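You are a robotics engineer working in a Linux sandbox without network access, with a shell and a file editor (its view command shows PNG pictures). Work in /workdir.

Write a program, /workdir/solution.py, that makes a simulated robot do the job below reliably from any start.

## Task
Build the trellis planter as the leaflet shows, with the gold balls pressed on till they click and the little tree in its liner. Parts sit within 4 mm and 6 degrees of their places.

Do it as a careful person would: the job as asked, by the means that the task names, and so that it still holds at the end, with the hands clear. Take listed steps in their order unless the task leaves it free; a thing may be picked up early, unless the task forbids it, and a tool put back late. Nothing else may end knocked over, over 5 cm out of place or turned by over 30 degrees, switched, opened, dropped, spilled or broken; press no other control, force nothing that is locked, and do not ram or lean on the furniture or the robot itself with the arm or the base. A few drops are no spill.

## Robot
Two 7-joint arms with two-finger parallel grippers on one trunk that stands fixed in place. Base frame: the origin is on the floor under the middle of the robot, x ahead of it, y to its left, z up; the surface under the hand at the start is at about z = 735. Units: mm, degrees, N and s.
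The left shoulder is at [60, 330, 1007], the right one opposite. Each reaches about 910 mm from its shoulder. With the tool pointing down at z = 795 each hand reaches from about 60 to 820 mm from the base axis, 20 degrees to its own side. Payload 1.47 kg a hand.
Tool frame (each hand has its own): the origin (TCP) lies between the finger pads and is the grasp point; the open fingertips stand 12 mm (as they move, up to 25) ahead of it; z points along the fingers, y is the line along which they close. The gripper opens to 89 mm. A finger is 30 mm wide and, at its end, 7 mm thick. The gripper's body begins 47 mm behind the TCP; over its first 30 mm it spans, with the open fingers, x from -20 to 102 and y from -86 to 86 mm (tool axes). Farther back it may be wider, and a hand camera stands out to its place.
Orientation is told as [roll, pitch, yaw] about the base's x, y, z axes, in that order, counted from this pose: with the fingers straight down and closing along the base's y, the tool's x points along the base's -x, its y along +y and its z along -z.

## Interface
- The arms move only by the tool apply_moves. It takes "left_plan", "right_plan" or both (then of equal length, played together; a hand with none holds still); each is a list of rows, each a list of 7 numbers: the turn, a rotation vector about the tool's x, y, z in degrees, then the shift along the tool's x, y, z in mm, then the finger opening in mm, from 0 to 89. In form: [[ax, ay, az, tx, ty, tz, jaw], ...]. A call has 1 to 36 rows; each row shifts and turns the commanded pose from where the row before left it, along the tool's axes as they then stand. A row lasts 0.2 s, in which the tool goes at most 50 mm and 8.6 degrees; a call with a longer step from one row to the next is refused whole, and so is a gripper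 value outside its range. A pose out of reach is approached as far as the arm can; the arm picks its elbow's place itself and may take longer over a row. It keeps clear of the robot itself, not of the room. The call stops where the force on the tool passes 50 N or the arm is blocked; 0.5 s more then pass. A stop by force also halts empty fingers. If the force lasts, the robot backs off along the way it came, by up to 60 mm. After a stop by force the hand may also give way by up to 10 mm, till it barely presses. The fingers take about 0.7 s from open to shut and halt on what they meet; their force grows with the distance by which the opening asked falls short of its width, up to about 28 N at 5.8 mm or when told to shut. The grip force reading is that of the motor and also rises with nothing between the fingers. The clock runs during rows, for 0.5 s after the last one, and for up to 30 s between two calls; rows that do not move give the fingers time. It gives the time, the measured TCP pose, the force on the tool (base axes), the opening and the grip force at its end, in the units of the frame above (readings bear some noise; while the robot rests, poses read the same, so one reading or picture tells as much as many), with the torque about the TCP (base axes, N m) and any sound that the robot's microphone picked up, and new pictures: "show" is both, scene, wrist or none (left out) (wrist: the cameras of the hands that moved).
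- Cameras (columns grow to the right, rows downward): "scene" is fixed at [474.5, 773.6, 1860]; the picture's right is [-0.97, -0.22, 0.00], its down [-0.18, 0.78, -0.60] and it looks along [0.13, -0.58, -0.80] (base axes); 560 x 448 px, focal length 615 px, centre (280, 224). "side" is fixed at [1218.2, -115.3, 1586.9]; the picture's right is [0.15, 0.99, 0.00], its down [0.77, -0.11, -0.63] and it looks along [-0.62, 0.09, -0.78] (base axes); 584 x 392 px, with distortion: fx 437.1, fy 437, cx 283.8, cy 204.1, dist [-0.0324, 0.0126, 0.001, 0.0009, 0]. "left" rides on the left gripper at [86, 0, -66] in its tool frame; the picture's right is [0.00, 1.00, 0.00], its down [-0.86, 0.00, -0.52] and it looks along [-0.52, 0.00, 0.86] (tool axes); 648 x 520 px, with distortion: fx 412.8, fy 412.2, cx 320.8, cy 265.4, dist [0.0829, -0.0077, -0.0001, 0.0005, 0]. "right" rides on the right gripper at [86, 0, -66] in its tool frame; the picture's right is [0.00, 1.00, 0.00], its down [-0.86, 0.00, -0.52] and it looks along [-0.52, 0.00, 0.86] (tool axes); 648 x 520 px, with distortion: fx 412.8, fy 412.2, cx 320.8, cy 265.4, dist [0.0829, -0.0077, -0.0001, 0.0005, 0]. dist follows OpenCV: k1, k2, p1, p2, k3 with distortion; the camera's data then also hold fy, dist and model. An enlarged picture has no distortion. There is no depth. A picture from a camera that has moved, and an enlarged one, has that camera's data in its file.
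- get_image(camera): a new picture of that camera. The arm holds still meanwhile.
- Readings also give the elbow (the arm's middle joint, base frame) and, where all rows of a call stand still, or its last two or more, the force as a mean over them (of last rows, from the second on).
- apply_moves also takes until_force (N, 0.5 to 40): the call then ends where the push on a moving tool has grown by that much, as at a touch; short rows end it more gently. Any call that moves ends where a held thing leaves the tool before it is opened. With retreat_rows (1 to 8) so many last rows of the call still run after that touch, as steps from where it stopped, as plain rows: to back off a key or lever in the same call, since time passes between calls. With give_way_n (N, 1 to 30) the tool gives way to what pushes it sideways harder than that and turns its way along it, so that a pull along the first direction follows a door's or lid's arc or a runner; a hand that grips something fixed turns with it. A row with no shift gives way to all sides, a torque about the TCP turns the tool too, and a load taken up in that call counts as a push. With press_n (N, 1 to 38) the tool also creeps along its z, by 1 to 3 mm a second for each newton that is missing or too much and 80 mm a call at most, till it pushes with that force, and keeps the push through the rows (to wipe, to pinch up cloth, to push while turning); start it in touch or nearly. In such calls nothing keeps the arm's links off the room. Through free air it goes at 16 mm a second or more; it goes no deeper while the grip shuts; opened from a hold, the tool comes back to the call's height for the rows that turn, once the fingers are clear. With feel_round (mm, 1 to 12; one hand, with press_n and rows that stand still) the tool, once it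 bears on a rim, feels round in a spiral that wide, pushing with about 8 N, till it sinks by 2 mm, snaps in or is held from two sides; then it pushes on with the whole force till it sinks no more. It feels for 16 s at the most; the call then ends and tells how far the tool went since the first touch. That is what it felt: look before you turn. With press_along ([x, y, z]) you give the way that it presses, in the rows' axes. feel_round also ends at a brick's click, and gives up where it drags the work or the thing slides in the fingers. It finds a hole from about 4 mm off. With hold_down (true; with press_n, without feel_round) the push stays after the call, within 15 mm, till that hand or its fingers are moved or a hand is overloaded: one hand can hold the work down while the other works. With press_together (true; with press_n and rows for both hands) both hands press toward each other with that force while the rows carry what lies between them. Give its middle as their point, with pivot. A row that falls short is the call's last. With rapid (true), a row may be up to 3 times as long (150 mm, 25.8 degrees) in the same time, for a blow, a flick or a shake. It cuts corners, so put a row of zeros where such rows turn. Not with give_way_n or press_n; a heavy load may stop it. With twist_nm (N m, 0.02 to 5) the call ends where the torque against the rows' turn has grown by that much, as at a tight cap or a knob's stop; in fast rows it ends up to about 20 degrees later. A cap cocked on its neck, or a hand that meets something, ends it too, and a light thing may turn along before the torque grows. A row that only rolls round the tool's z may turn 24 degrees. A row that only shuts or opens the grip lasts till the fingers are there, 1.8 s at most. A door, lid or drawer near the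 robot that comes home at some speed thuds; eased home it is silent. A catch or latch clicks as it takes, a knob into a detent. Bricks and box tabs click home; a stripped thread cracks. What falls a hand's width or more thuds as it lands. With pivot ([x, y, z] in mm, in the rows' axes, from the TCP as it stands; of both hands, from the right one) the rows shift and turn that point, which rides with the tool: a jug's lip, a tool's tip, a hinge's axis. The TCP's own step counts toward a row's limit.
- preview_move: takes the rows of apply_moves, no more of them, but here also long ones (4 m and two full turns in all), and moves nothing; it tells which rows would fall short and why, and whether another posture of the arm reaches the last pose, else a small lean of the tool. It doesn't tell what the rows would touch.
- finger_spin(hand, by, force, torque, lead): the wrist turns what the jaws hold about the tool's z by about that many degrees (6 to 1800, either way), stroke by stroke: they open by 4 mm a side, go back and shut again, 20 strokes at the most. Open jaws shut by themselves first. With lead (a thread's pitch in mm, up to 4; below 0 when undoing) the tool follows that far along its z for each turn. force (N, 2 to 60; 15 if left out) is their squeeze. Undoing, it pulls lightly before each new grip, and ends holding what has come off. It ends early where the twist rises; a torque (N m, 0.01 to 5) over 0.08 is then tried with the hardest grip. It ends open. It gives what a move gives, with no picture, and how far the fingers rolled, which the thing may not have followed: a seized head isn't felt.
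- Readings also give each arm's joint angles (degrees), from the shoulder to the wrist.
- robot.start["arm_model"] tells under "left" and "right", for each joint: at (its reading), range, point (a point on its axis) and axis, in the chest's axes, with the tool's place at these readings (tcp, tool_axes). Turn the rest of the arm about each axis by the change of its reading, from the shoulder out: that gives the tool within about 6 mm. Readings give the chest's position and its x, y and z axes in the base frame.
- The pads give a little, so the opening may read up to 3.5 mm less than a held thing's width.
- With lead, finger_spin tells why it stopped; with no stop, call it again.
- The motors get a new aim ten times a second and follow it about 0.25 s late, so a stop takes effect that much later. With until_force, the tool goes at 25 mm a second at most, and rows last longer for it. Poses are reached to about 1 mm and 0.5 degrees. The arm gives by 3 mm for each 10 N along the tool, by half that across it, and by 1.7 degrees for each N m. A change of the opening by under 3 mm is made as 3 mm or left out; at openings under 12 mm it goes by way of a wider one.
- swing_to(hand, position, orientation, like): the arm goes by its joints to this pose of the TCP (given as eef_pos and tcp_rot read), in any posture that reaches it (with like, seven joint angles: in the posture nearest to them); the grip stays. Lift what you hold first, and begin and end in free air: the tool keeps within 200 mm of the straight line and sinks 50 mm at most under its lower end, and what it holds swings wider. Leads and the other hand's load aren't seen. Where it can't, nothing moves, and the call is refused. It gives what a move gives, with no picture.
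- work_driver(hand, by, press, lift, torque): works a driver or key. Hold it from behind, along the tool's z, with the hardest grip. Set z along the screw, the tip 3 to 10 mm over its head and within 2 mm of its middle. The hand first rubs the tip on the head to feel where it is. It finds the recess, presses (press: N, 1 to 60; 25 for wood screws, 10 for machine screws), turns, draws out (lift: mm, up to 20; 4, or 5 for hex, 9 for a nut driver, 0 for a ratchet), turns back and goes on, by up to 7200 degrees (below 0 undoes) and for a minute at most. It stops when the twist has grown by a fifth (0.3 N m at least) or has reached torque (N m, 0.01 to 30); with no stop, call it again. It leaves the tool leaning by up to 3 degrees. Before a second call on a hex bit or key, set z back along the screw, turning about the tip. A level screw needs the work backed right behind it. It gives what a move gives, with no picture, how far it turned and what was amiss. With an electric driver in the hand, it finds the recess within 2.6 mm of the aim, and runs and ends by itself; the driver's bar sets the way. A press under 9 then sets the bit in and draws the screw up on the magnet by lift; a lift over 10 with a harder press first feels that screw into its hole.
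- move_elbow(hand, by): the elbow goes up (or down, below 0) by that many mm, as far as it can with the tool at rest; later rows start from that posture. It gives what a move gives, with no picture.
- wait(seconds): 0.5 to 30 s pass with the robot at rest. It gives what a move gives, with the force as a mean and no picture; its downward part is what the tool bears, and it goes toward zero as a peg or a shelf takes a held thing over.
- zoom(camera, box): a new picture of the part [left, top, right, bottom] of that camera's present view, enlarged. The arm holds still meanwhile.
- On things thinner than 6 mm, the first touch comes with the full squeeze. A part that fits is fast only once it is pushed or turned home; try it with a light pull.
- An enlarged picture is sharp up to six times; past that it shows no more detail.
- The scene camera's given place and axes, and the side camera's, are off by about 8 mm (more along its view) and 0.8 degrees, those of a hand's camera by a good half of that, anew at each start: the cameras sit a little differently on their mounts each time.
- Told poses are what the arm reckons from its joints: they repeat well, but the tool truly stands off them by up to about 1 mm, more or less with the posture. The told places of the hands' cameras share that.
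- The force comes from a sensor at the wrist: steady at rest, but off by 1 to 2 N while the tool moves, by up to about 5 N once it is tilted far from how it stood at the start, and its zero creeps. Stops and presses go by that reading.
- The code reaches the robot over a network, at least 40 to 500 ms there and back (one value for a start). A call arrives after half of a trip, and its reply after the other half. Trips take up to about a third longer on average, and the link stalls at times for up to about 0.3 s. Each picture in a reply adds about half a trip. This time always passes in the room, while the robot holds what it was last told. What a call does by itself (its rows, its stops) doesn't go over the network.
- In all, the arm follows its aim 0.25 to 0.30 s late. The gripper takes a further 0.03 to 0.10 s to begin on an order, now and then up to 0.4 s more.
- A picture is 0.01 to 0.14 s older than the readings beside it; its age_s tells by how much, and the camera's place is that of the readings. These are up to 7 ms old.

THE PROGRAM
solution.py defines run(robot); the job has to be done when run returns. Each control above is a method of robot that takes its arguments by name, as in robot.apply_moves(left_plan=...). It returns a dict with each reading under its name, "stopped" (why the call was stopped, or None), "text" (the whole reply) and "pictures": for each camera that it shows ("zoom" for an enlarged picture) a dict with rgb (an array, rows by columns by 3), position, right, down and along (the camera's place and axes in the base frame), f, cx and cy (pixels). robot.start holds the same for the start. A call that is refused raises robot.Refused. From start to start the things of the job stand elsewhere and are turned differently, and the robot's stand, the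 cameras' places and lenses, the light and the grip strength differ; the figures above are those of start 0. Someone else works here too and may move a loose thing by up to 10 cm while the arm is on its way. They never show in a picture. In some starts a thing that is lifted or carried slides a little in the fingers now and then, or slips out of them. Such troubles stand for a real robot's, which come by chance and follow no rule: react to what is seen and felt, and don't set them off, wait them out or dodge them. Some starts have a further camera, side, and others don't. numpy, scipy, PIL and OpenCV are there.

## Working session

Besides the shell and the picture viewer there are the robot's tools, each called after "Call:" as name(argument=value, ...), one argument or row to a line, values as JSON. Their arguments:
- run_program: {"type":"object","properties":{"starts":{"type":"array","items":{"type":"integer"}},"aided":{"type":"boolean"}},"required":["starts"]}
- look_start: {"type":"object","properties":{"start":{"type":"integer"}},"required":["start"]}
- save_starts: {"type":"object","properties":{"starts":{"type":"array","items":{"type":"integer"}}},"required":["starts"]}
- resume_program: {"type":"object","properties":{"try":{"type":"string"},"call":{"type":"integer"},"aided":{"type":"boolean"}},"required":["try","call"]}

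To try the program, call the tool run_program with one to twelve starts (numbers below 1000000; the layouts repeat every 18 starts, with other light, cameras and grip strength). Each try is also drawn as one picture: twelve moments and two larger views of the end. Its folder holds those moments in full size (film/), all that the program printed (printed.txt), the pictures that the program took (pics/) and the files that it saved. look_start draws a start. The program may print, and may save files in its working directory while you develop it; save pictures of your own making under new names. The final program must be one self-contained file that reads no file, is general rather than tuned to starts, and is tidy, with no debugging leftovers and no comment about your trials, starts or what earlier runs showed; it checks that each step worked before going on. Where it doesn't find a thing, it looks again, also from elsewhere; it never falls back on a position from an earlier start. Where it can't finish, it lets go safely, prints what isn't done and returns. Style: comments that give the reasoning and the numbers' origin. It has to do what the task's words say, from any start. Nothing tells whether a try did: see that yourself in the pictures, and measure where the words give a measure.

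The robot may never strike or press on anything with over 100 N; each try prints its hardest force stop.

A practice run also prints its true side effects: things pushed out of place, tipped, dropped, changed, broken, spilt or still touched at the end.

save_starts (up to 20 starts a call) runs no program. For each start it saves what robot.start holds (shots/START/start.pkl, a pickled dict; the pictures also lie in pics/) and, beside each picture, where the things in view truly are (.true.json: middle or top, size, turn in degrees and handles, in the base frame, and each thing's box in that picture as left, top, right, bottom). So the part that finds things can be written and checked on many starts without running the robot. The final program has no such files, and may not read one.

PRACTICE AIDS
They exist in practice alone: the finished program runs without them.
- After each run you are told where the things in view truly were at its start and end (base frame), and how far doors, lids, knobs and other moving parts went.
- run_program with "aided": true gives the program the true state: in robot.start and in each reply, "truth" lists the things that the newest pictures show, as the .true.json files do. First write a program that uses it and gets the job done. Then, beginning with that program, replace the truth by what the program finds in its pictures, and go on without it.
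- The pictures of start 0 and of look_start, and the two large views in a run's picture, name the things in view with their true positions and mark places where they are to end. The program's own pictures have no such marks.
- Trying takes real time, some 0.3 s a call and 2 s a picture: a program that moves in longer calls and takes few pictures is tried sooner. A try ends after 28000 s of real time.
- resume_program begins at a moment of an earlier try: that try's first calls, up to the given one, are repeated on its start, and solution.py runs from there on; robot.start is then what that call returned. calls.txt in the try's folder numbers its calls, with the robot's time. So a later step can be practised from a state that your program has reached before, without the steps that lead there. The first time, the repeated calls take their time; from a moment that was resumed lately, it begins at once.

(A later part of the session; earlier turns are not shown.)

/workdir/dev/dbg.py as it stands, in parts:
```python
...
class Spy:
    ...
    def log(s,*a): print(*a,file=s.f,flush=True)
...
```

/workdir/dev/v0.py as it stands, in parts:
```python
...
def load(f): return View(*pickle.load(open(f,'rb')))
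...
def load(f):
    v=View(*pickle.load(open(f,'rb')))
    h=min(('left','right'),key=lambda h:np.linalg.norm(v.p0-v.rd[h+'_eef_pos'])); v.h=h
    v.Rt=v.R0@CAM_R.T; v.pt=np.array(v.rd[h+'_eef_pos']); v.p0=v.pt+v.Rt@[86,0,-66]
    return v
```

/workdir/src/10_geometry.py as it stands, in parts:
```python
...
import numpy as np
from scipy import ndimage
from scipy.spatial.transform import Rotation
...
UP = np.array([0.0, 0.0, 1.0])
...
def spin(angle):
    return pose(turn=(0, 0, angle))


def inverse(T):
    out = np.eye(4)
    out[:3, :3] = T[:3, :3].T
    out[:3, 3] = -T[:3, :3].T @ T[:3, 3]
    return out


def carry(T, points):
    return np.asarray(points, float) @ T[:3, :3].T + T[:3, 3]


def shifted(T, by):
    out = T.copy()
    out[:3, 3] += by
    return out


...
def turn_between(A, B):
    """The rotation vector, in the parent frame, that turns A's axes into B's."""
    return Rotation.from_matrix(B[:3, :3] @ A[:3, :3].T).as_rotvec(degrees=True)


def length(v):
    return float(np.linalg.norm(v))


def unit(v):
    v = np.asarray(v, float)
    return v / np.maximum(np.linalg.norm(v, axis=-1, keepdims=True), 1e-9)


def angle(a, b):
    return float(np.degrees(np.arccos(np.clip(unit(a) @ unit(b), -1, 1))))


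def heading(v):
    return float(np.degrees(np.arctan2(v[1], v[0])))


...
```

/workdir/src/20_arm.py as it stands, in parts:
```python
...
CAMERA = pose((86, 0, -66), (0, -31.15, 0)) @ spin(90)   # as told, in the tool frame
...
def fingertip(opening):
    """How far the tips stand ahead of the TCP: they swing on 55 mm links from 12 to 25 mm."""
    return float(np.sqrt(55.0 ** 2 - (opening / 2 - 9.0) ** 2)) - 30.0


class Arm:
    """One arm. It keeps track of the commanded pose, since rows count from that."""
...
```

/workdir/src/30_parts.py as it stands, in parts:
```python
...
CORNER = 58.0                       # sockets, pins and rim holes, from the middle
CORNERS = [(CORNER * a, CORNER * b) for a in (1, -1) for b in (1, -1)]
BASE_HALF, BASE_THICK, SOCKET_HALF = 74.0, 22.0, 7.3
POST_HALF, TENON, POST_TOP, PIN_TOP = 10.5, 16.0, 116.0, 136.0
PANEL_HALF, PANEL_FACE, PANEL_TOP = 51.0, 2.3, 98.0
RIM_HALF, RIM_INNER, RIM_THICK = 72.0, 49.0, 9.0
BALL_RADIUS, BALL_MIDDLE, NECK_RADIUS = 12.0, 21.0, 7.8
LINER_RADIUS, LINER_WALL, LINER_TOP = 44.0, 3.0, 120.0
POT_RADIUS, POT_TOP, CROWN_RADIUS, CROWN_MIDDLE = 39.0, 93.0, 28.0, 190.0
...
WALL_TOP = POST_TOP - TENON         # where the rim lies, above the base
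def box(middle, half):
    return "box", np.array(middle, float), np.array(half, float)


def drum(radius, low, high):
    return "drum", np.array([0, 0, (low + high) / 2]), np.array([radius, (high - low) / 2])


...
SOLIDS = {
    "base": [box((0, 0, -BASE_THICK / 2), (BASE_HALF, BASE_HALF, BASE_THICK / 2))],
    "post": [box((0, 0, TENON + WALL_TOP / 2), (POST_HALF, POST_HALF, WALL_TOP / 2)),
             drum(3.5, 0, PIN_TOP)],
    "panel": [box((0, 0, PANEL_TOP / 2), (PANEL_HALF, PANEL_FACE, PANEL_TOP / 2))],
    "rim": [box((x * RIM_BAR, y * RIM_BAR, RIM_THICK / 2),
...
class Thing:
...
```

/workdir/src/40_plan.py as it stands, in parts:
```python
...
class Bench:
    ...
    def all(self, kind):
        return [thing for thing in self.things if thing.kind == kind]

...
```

```bash
cd /workdir; cat > src/50_vision.py <<'E'
# --------------------------------------------------------------------------
# Seeing: a part's known edges are laid over the pictures and moved till they fit
# --------------------------------------------------------------------------

def line(a, b, spacing=3.0):
    """Samples (point, direction) along a straight edge, off its very ends."""
    a, b = np.array(a, float), np.array(b, float)
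    count = max(int(length(b - a) / spacing), 2)
    return np.c_[np.linspace(a, b, count + 2)[1:-1], np.tile(unit(b - a), (count, 1))]


def ring(middle, radius, count, normal=UP):
    u = unit(np.cross(normal, (0.6, 0.8, 0.01)))
    v = np.cross(normal, u)
    a = np.linspace(0, 2 * np.pi, count, endpoint=False)[:, None]
    return np.c_[middle + radius * (np.cos(a) * u + np.sin(a) * v), np.cos(a) * v - np.sin(a) * u]


def flanks(eye, low, high, spacing):
    """The two outlines of a cone between the circles low and high, each (radius, z)."""
    radius_at_eye = low[0] + (high[0] - low[0]) * (eye[2] - low[1]) / (high[1] - low[1])
    if abs(radius_at_eye) >= length(eye[:2]):
        return np.zeros((0, 6))
    aside = np.degrees(np.arccos(radius_at_eye / length(eye[:2])))
    ends = [(radius, 0, z) for radius, z in (low, high)]
    return np.vstack([line(*carry(spin(heading(eye) + a), ends), spacing) for a in (aside, -aside)])


def horizon(eye, radius, height, count):
    """The outline of a sphere on the part's axis."""
    toward = eye - height * UP
    share = radius / length(toward)
    return ring(height * UP + toward * share ** 2, radius * np.sqrt(1 - share ** 2), count,
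                unit(toward))


def repeated(edges, angles=(0, 90, 180, 270)):
    edges = np.vstack(edges)
    return np.vstack([np.c_[carry(spin(a), edges[:, :3]), carry(spin(a), edges[:, 3:])]
                      for a in angles])


def side(half, z, spacing):
    """One side of a level square round the axis."""
    return line((half, -half, z), (half, half, z), spacing)


GROOVE_HALF, CORE_HALF, TENON_HALF, PIN_RADIUS, FRAME = 3.0, 6.0, 6.7, 3.5, 9.0
CREASES = {
    "base": repeated([side(BASE_HALF, 0, 5),
                      repeated([side(SOCKET_HALF, 0, 3)]) + [CORNER, CORNER, 0, 0, 0, 0]]),
    "post": repeated(
        [line((POST_HALF, y, TENON), (POST_HALF, y, POST_TOP - 4), 6)
         for y in (-GROOVE_HALF, GROOVE_HALF, POST_HALF)]
        + [line((POST_HALF, s * 4.5, z), (POST_HALF, s * POST_HALF, z), 1.5)
           for s in (-1, 1) for z in (TENON, POST_TOP)]
        + [line((CORE_HALF, -4, POST_TOP), (CORE_HALF, 4, POST_TOP), 2), side(TENON_HALF, 1.4, 2),
           line((TENON_HALF, TENON_HALF, 1), (TENON_HALF, TENON_HALF, TENON), 3)]),
    "panel": repeated(
        [line((-half, PANEL_FACE, z), (half, PANEL_FACE, z), 5) for half, z in (
            (PANEL_HALF, 0), (PANEL_HALF, PANEL_TOP),
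            (PANEL_HALF - FRAME, FRAME - 1), (PANEL_HALF - FRAME, PANEL_TOP - FRAME + 1))]
        + [line((s * x, PANEL_FACE, z), (s * x, PANEL_FACE, PANEL_TOP - z), 5)
           for s in (-1, 1) for x, z in ((PANEL_HALF, 0), (PANEL_HALF - FRAME, FRAME))]
        # Seen edge on, only these short edges tell how far along its own plane it is.
        + [line((x, -1.7, z), (x, 1.7, z), 0.5) for x, z in (
            (PANEL_HALF, 0), (PANEL_HALF, PANEL_TOP))], (0, 180)),
    "rim": repeated([side(half, z, 4) for half in (RIM_HALF, RIM_INNER) for z in (0, RIM_THICK)]
                    + [ring((CORNER, CORNER, RIM_THICK), 4.3, 16)]),
    "ball": ring((0, 0, 0), NECK_RADIUS, 30),
    "liner": np.vstack([ring((0, 0, LINER_TOP), LINER_RADIUS, 72),
                        ring((0, 0, 0), LINER_RADIUS - 2, 48)]),
    "tree": np.vstack([ring((0, 0, POT_TOP), POT_RADIUS, 60), ring((0, 0, 0), POT_RADIUS - 2, 48)]),
}
# What hides edges: finer than SOLIDS where that covers grooves or a taper.
OPAQUE = {
    **SOLIDS,
    "post": [box((0, 0, POST_TOP / 2), (CORE_HALF, CORE_HALF, POST_TOP / 2)),
             drum(PIN_RADIUS, POST_TOP, PIN_TOP - 2)]
    + [box((6.75 * a, 6.75 * b, TENON + WALL_TOP / 2), (3.75, 3.75, WALL_TOP / 2))
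       for a in (-1, 1) for b in (-1, 1)],
    "liner": [drum(LINER_RADIUS - 2, 0, LINER_TOP), drum(LINER_RADIUS, LINER_TOP - 2, LINER_TOP)],
    "tree": [drum(POT_RADIUS - 2, 0, POT_TOP + 3), drum(POT_RADIUS, POT_TOP - 2, POT_TOP),
             *SOLIDS["tree"][1:]],
}


def edges_of(kind, eye):
    """Edge samples in the part's frame: its creases, and its round outlines as seen from eye."""
    found = [CREASES[kind]]
    if kind == "post":
        found += [flanks(eye, (PIN_RADIUS, POST_TOP), (PIN_RADIUS, PIN_TOP - 4), 2),
                  flanks(eye, (PIN_RADIUS, PIN_TOP - 4), (1.5, PIN_TOP), 1.5)]
    elif kind == "ball":    # it is faceted, so its outline is a little smaller than its girth
        found += [flanks(eye, (NECK_RADIUS, 0), (NECK_RADIUS - 0.2, 11), 1.5),
                  horizon(eye, BALL_RADIUS - 0.15, BALL_MIDDLE, 48)]
    elif kind == "liner":
        found += [flanks(eye, (LINER_RADIUS - 2, 0), (LINER_RADIUS, LINER_TOP), 6)]
    elif kind == "tree":
        found += [flanks(eye, (POT_RADIUS - 2, 0), (POT_RADIUS, POT_TOP), 5),
                  flanks(eye, (6, POT_TOP + 15), (6, CROWN_MIDDLE - CROWN_RADIUS), 5),
                  horizon(eye, CROWN_RADIUS, CROWN_MIDDLE, 36)]
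    return np.vstack(found)


def hidden(points, eye, solids, margin):
    """Which points the solids, grown by margin, hide from the eye."""
    rays = eye - points + 1e-9
    out = np.zeros(len(points), bool)
    for shape, middle, half in solids:
        start, half = points - middle, half + margin
        enter, leave = np.zeros(len(points)), np.ones(len(points))
        round_axes = {"box": 0, "drum": 2, "globe": 3}[shape]
        if round_axes:
            s, r = start[:, :round_axes], rays[:, :round_axes]
            a, b = (r * r).sum(1), (s * r).sum(1)
            root = np.sqrt(np.maximum(b * b - a * ((s * s).sum(1) - half[0] ** 2), 0))
            enter, leave = np.maximum(enter, (-b - root) / a), np.minimum(leave, (-b + root) / a)
        for axis in range(round_axes - 3, 0):
            hits = (np.array([[-1], [1]]) * half[axis] - start[:, axis]) / rays[:, axis]
            enter, leave = np.maximum(enter, hits.min(0)), np.minimum(leave, hits.max(0))
        out |= enter < leave
    return out


def finger_solids(opening):
    tip, y = fingertip(opening), opening / 2
    return [box((0, s * (y + out), tip - back), half) for s in (-1, 1) for out, back, half in (
        (3.5, 19, (16, 3.5, 19)), (8, 25, (10, 7, 14)), (14, 55, (15, 12, 21)))]


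def ramp(value, low, high):
    return np.clip((value - low) / (high - low), 0, 1).astype(np.float32)


def sample(image, pixels):
    """The image's values at pixels, an array of shape (rows, columns, 2); zero outside."""
    return cv2.remap(image, pixels.astype(np.float32), None, cv2.INTER_LINEAR)


class View:
    """A picture from a hand camera, with where that hand stood."""

    def __init__(self, picture, arm):
        self.arm, self.told = arm, shifted(arm.tool, -arm.bias)
        self.fingers = finger_solids(arm.width)
        self.focal = np.array([picture["f"], picture.get("fy", picture["f"])])
        self.centre = np.array([picture["cx"], picture["cy"]]) - 0.5
        self.distortion = picture.get("dist", np.zeros(5))
        rgb = picture["rgb"].astype(np.float32)
        self.size = np.array(rgb.shape[1::-1])
        self.tone = 16 * np.sqrt(rgb + 8)       # evens out the contrast in light and shade

        # Which way edges run, as a doubled angle, so that light-dark equals dark-light.
        smooth = cv2.GaussianBlur(self.tone, (0, 0), 0.9)
        gx, gy = (cv2.Sobel(smooth, -1, *order, scale=1 / 8) for order in ((1, 0), (0, 1)))
        xx, yy, xy = (gx * gx).sum(2), (gy * gy).sum(2), (gx * gy).sum(2)
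        self.grain = np.dstack([xx - yy, 2 * xy]) / (xx + yy + 16)[..., None]

        # Colours by channel ratios, which hold in any light. Each ramp lies between the
        # part's ratio and that of board or table.
        red, green, blue = np.log(cv2.GaussianBlur(rgb, (0, 0), 1.2) + 4).transpose(2, 0, 1)
        self.colours = {
            "green": ramp(green - red + 0.2 * (green - blue), 0.0, 0.08) * ramp(green - blue, 0.06, 0.14),
            "gold": ramp(red - blue, 0.8, 1.1) * ramp(red - green, 0.05, 0.15),
            "zinc": ramp(red - blue, 0.3, 0.12) * ramp(green - blue, 0.22, 0.12) * ramp(green, 5.2, 4.8)}

    @property
    def tool(self):
        return shifted(self.told, self.arm.bias)

    @property
    def pose(self):
        return self.tool @ self.arm.camera

    def project(self, points, camera=None):
        """Pixels of points in the base frame; far outside for what is out of the lens's field."""
        q = carry(inverse(self.pose if camera is None else camera), points)
        x, y = (np.clip(q[..., i] / np.maximum(q[..., 2], 1e-3), -2, 2) for i in (0, 1))
        k1, k2, p1, p2, k3 = self.distortion
        r = x * x + y * y
        bulge = 1 + r * (k1 + r * (k2 + r * k3))
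        return self.centre + self.focal * np.stack(
            [x * bulge + 2 * p1 * x * y + p2 * (r + 2 * x * x),
             y * bulge + 2 * p2 * x * y + p1 * (r + 2 * y * y)], -1)

    def sees(self, points):
        """Which points are in the picture and not behind the fingers."""
        pixels = self.project(points)
        return ((pixels > 4) & (pixels < self.size - 5)).all(1) & ~hidden(
            carry(inverse(self.tool), points), self.arm.camera[:3, 3], self.fingers, 0.8)

    def visible_edges(self, kind, T, others):
        eye = self.pose[:3, 3]
        own_eye = carry(inverse(T), eye)
        edges = edges_of(kind, own_eye)
        edges = edges[~hidden(edges[:, :3], own_eye, OPAQUE[kind], -0.3)]
        points = carry(T, edges[:, :3])
        keep = self.sees(points)
        for other in others:
            back = inverse(other.pose)
            keep &= ~hidden(carry(back, points), carry(back, eye), OPAQUE[other.kind], -0.3)
        return edges[keep]

    def trace(self, edges, poses):
        """Pixels and unit normals of edge samples, for one pose or a stack of them."""
        turn = np.swapaxes(poses[..., :3, :3], -1, -2)
        points = edges[:, :3] @ turn + poses[..., None, :3, 3]
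        pixels = self.project(points)
        along = unit(self.project(points + 0.2 * edges[:, 3:] @ turn) - pixels)
        return pixels, along[..., ::-1] * [1, -1]

    def nearest_edges(self, pixels, normals, reach):
        """Along each normal, the offset of the best colour step nearby, and whether there is one."""
        steps = np.arange(-reach - 2, reach + 2.1, 0.5)
        across = pixels[:, None] + steps[:, None] * normals[:, None]
        along = (normals[:, ::-1] * [1, -1])[:, None]
        profile = sum(sample(self.tone, np.clip(across + k * along, 0, self.size - 1))
                      for k in (-1.2, 0, 1.2)) / 3
        slope = 2 * np.linalg.norm(
            ndimage.gaussian_filter1d(profile, 1.5, axis=1, order=1, mode="nearest"), axis=2)
        before, here, after = slope[:, :-2], slope[:, 1:-1], slope[:, 2:]
        merit = ((here >= before) & (here > after)) * np.sqrt(here) * np.exp(-(steps[1:-1] / reach) ** 2)
        best = np.arange(len(pixels)), merit.argmax(1)
        curve = np.minimum(before[best] - 2 * here[best] + after[best], -1e-6)
        offsets = steps[1:-1][best[1]] + 0.25 * (before[best] - after[best]) / curve
        found = (merit[best] > 0) & (here[best] > 2.5)      # grain alone stays under this
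        return np.where(found, offsets, 0), found


class Match:
    """Finds a thing's pose in some views, starting from a guess.

    Changes of pose are six numbers: a shift along and a turn about the axes of frame.
    """

    def __init__(self, views, kind, guess, others=(), frame=None):
        self.views, self.kind, self.guess, self.others = views, kind, guess, others
        self.frame = pose(guess[:3, 3]) if frame is None else frame
        self.change = np.zeros(6)
        self.quality = 0.0      # the share of its visible edges that the pictures confirm
        self.count = 0          # how many edge samples are in view

    def posed(self, changes):
        changes = np.atleast_2d(changes)
        moves = np.tile(np.eye(4), (len(changes), 1, 1))
        moves[:, :3, :3] = Rotation.from_rotvec(changes[:, 3:], degrees=True).as_matrix()
        moves[:, :3, 3] = changes[:, :3]
        return self.frame @ moves @ (inverse(self.frame) @ self.guess)

    @property
    def pose(self):
        return self.posed(self.change)[0]

    def in_sight(self):
        pairs = [(view, view.visible_edges(self.kind, self.pose, self.others)) for view in self.views]
        self.count = sum(len(edges) for _, edges in pairs)
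        return [(view, edges) for view, edges in pairs if len(edges)]

    def scan(self, span, step):
        """Try a grid of changes, out to span in each of the six, and keep the best."""
        step = np.broadcast_to(step, 6)
        axes = [np.arange(-int(s / d), int(s / d) + 1) * d for s, d in zip(span, step)]
        changes = self.change + np.array(list(itertools.product(*axes)))
        poses, total = self.posed(changes), np.zeros(len(changes))
        for view, edges in self.in_sight():
            pixels, normals = view.trace(edges, poses)
            spacing = step[0] * view.focal[0] / length((view.pose - self.pose)[:3, 3])
            grain = sample(cv2.GaussianBlur(view.grain, (0, 0), max(0.4 * spacing, 0.5)), pixels)
            nx, ny = normals[..., 0], normals[..., 1]
            total += (grain[..., 0] * (nx * nx - ny * ny) + grain[..., 1] * 2 * nx * ny).sum(1)
        if self.count:
            self.change = changes[total.argmax()]
        return self

    def refine(self, spread, reaches=(5, 3, 2, 2)):
        """Robust least squares on the edges' offsets; spread is how far off the guess may be."""
        prior = 1 / np.maximum(spread, 1e-3) ** 2
        for reach in reaches:
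            poses = self.posed(self.change + np.vstack([np.zeros(6), 0.01 * np.eye(6)]))
            slopes, offsets = [np.zeros((0, 6))], [np.zeros(0)]
            for view, edges in self.in_sight():
                pixels, normals = view.trace(edges, poses)
                offset, found = view.nearest_edges(pixels[0], normals[0], reach)
                slopes.append(((pixels[1:] - pixels[0]) * normals[0]).sum(2).T[found] / 0.01)
                offsets.append(offset[found])
            J, offsets, step = np.vstack(slopes), np.concatenate(offsets), np.zeros(6)
            for scale in np.maximum(0.6 * reach * 0.7 ** np.arange(7), 0.6):
                weights = 1 / (1 + ((offsets - J @ step) / scale) ** 2)
                step = np.linalg.solve(J.T @ (J * weights[:, None]) + np.diag(prior),
                                       J.T @ (weights * offsets) - prior * self.change)
            self.change = self.change + step
            self.quality = (np.abs(offsets - J @ step) < 1.2).sum() / max(self.count, 20)
        return self


E
cat > dev/off.py <<'E'
import sys,os,glob,pickle,time,json
src=''.join(open(f).read() for f in sorted(glob.glob('/workdir/src/[1-6]*.py')))
open('/tmp/lib.py','w').write(src); sys.path.insert(0,'/tmp')
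from lib import *
np.set_printoptions(precision=1,suppress=True,linewidth=220)
class FR: start=pickle.load(open('/workdir/shots/0/start.pkl','rb'))
def mkarms(): return {h:Arm(FR,h) for h in('left','right')}
def loadv(f,arms):
    pic,rd,meta=pickle.load(open(f,'rb')); a=arms[meta['hand']]; a.reply=rd
    if not isinstance(pic['rgb'],np.ndarray) or pic['rgb'].ndim<3: pic['rgb']=cv2.imdecode(pic['rgb'],1)
    v=View(pic,a); v.meta=meta; v.rgb=pic['rgb']; v.name=os.path.basename(f); return v
def draw(v,items,others=(),crop=True,size=400):
    S=3; im=cv2.resize((255*(v.rgb/255.)**0.7).astype(np.uint8),None,fx=S,fy=S,interpolation=cv2.INTER_CUBIC); allp=[]
    for kind,T,col in items:
        e=v.visible_edges(kind,T,[o for o in others if o.pose is not T])
        if len(e):
            p,_=v.trace(e,T); allp.append(p)
            for q in p: cv2.circle(im,(int((q[0]+.5)*S),int((q[1]+.5)*S)),2 if crop else 3,col,-1)
    if crop and allp:
        p=np.vstack(allp)*S; c=(p.min(0)+p.max(0))/2; h=(p.max(0)-p.min(0)).max()/2+30
        im=cv2.getRectSubPix(im,(int(2*h),int(2*h)),tuple(c)); im=cv2.resize(im,(size,size),interpolation=cv2.INTER_AREA)
    else: im=cv2.resize(im,(size,size if crop else size*520//648),interpolation=cv2.INTER_AREA)
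    im=np.ascontiguousarray(im[::-1,::-1]); cv2.putText(im,v.name[:-4],(3,14),0,0.5,(255,255,0)); return im
def sheet(ims,f,cols=4):
    while len(ims)%cols: ims=ims+[ims[0]*0]
    cv2.imwrite(f,np.vstack([np.hstack(ims[i:i+cols]) for i in range(0,len(ims),cols)])[...,::-1])
E
cat > src/60_find.py <<'E'
def calibrate(arm, views, guess):
    """Find how the camera really sits on the hand, from views of the base. Returns the base's pose.

    The told mount is several mm off, and the sockets leave half a millimetre.
    """
    marks = np.array([(k * x, k * y, 0) for x, y in CORNERS for k in (0.8, BASE_HALF / CORNER)])
    seen = []
    for view in views:
        match = Match([view], "base", guess).scan((24, 24, 18, 0, 0, 3), (3, 3, 6, 1, 1, 3))
        if match.refine((20, 20, 20, 2, 2, 5), (10, 6, 3, 2, 2)).quality > 0.7:
            seen.append((view, view.project(carry(match.pose, marks))))
    if len(seen) < 3:
        return None

    def unpack(x):
        return CAMERA @ pose(x[:3], x[3:6]), guess @ pose(x[6:9], (0, 0, x[9]))

    def misfit(x):
        camera, base = unpack(x)
        errors = [(view.project(carry(base, marks), view.tool @ camera) - pixels).ravel()
                  for view, pixels in seen]
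        return np.concatenate(errors + [x[:3] / 20, x[3:6] / 2])

    arm.camera, base = unpack(optimize.least_squares(misfit, np.zeros(10), diff_step=None).x)
    return base


E
sed -i 's/from scipy import ndimage/from scipy import ndimage, optimize/' src/10_geometry.py; sed -i 's/, diff_step=None//' src/60_find.py
cat > dev/t4.py <<'E'
from off import *
run,y0=sys.argv[1],float(sys.argv[2]); arms=mkarms()
V=[loadv(f,arms) for f in sorted(glob.glob(run+'/*cal.pkl'))]
for h,a in arms.items():
    t=time.time(); b=calibrate(a,[v for v in V if v.arm is a],pose((620,y0+6,767),(0,0,2))); d=inverse(CAMERA)@a.camera
    print(h,b[:3,3],d[:3,3],turn_between(np.eye(4),d)*10,time.time()-t); a.bias=np.array([615,y0,767])-b[:3,3]
H={'post':68,'panel':49,'rim':4.5,'liner':60,'tree':108,'ball':16.5}
ims=[]
for f in sorted(glob.glob(run+'/*_pre.pkl')+glob.glob(run+'/*_hover.pkl')):
    v=loadv(f,arms); m=v.meta; kind=v.name.split('_')[1]; t=time.time()
    if 'pre' in f:
        own=m['pose']; oth=[Thing(k,T) for k,T in m['things'] if not(k==kind and np.allclose(T,own))]
        M=Match([v],kind,shifted(own,(3,-2,0)),oth).scan((9,9,0,0,0,4),(1.5,1.5,1,1,1,2)).refine((5,5,1,1,1,5))
    else:
        oth=[]; M=Match([v],kind,v.tool@m['held'],frame=v.tool@pose((0,0,8))).scan((4,1,4,0,4,0),1).refine((2,1,2,1,2,1))
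    c=carry(M.pose,(0,0,H[kind])); tr=min(m['truth'],key=lambda t:length(t['centre']-c))
    print(v.name,'q %.2f'%M.quality,M.count,M.change,'vs truth',c-tr['centre'],'tilt %.1f'%angle(M.pose[:3,2],UP),tr['tilt'],'%.1fs'%(time.time()-t))
    ims.append((kind+f[-7:],draw(v,[(kind,M.pose,(255,0,255))],oth)))
sheet(list(dict(ims[::-1]).values())[::-1],'/workdir/dev/a.png')
E
cd dev; python3 t4.py ../runs/005_start1 90; python3 t4.py ../runs/005_start0 -10 | tail -4
```

```text
left [615.2  90.1 767.2] [-1.8 -2.5 -2. ] [ 3.9 -4.6 -4.8] 0.581409215927124
right [614.7  90.3 771.7] [-4.6  2.6 -4.4] [ 1.2  2.9 -0.1] 0.47638726234436035
025_post_pre.pkl q 0.99 124 [-3.3  0.7 -0.9 -0.4  0.1  0.5] vs truth [-0.1 -0.7 -0.9] tilt 0.5 0 0.0s
034_post_hover.pkl q 0.93 129 [-0.   0.  -4.6  0.4  0.4 -0.1] vs truth [-0.3  0.6  0.1] tilt 0.6 0 0.0s
047_post_pre.pkl q 0.97 115 [-2.8  2.   0.3  0.1 -0.1 -0.1] vs truth [ 0.2 -0.2  0.3] tilt 0.1 0 0.0s
056_post_hover.pkl q 0.93 103 [-0.9 -0.2  0.3 -0.1  0.2  0.1] vs truth [-0.4  0.5  0.4] tilt 0.3 0 0.0s
069_post_pre.pkl q 0.98 130 [-3.3  1.7 -0.5  0.   0.1  0.2] vs truth [-0.1 -0.3 -0.5] tilt 0.1 0 0.0s
078_post_hover.pkl q 0.94 127 [-0.3  0.  -4.   0.1  0.2 -0.4] vs truth [-0.7  0.  -0.4] tilt 0.4 0 0.0s
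091_post_pre.pkl q 0.97 126 [-3.2  1.6 -0.5  0.  -0.1 -0.1] vs truth [-0.3 -0.4 -0.5] tilt 0.1 0 0.0s
100_post_hover.pkl q 0.93 114 [ 0.4 -0.3  0.4 -0.2  0.4  0.1] vs truth [ 0.  -0.5  0.4] tilt 0.4 0 0.0s
111_panel_pre.pkl q 0.90 165 [-3.6  2.7  0.8  0.3  0.2  0. ] vs truth [-0.5  0.4  0.8] tilt 0.3 0 0.0s
120_panel_hover.pkl q 0.87 115 [ 0.6 -0.4 -0.5  0.  -0.4  0.5] vs truth [-1.7 -0.1 -0.2] tilt 0.6 0 0.0s
132_panel_pre.pkl q 0.94 163 [-3.2  2.5  0.7  0.3  0.1  0. ] vs truth [-0.1  0.3  0.7] tilt 0.3 0 0.0s
141_panel_hover.pkl q 0.89 91 [ 2.  -0.5 -0.4 -0.3  0.2  0.3] vs truth [ 0.4 -0.2  0.1] tilt 0.4 0 0.0s
151_panel_pre.pkl q 1.00 165 [-3.5  2.8  0.8  0.3  0.1  0.1] vs truth [-0.4  0.5  0.8] tilt 0.4 0 0.0s
160_panel_hover.pkl q 0.89 117 [ 1.4 -0.6 -1.2 -0.1  0.4  0.6] vs truth [0.5 0.7 0.4] tilt 0.2 0 0.0s
170_panel_pre.pkl q 0.82 146 [-3.  -5.1 -0.8  1.4 -0.2  0.6] vs truth [-0.1 -8.3 -0.8] tilt 1.4 0 0.0s
179_panel_hover.pkl q 0.91 118 [ 1.6 -0.7  0.5 -0.   0.2  0.5] vs truth [-0.6 -0.  -0.6] tilt 0.3 0 0.0s
189_rim_pre.pkl q 0.99 282 [-3.7  1.9  0.2 -0.  -0.1 -0.2] vs truth [-0.7 -0.1  0.7] tilt 0.1 0 0.0s
202_rim_hover.pkl q 0.85 96 [ 0.6 -0.7 -1.3 -0.7 -0.4  0.1] vs truth [ 0.4  0.8 -2.5] tilt 1.0 4 0.0s
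213_ball_pre.pkl q 0.91 66 [-3.4  1.7  0.2 -0.1  0.2 -0. ] vs truth [-0.4 -0.3  0.7] tilt 0.2 0 0.0s
222_ball_hover.pkl q 0.97 66 [-1.6 -0.2 -2.3 -0.   1.8  0. ] vs truth [-0.3  0.6  0.9] tilt 1.9 0 0.0s
240_ball_pre.pkl q 0.94 65 [-3.1  2.1 -0.2 -0.2 -0.1  0. ] vs truth [-0.1  0.1  0.3] tilt 0.2 0 0.0s
249_ball_hover.pkl q 0.95 65 [-1.9 -0.2 -1.7 -1.   1.4  0. ] vs truth [-0.2 -0.6  1.3] tilt 1.8 1 0.0s
268_ball_pre.pkl q 0.97 73 [-3.   2.2  0.4  0.7 -0.3  0. ] vs truth [-0.1 -0.   0.9] tilt 0.8 0 0.0s
277_ball_hover.pkl q 0.94 63 [ 0.9 -0.2 -3.2  0.2  2.2 -0. ] vs truth [0.1 0.4 1.4] tilt 2.3 0 0.0s
295_ball_pre.pkl q 0.85 59 [-3.3  2.2 -0.8 -0.5  0.3  0. ] vs truth [-0.2  0.4 -0.3] tilt 0.6 0 0.0s
304_ball_hover.pkl q 0.05 3 [ 0.7  0.3  0.5 -0.   0.1  0. ] vs truth [90.4 79.7 -2.3] tilt 0.2 0 0.0s
327_liner_pre.pkl q 0.95 64 [-2.1  1.7 -0.8  0.  -0.6  0. ] vs truth [ 0.2 -0.3 -0.8] tilt 0.6 0 0.0s
336_liner_hover.pkl q 0.73 96 [-3.5  1.1  0.2  0.2  1.6 -0.5] vs truth [-0.6  0.4 -2.2] tilt 1.5 1 0.0s
348_tree_pre.pkl q 0.79 66 [-3.1  2.7 -0.   0.3 -0.   0. ] vs truth [-0.1  0.1 -0. ] tilt 0.3 0 0.0s
357_tree_hover.pkl q 0.87 120 [ 2.4  0.1 -2.   0.2  0.3  0.1] vs truth [-0.3 -0.4  1.5] tilt 0.4 1 0.0s
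```

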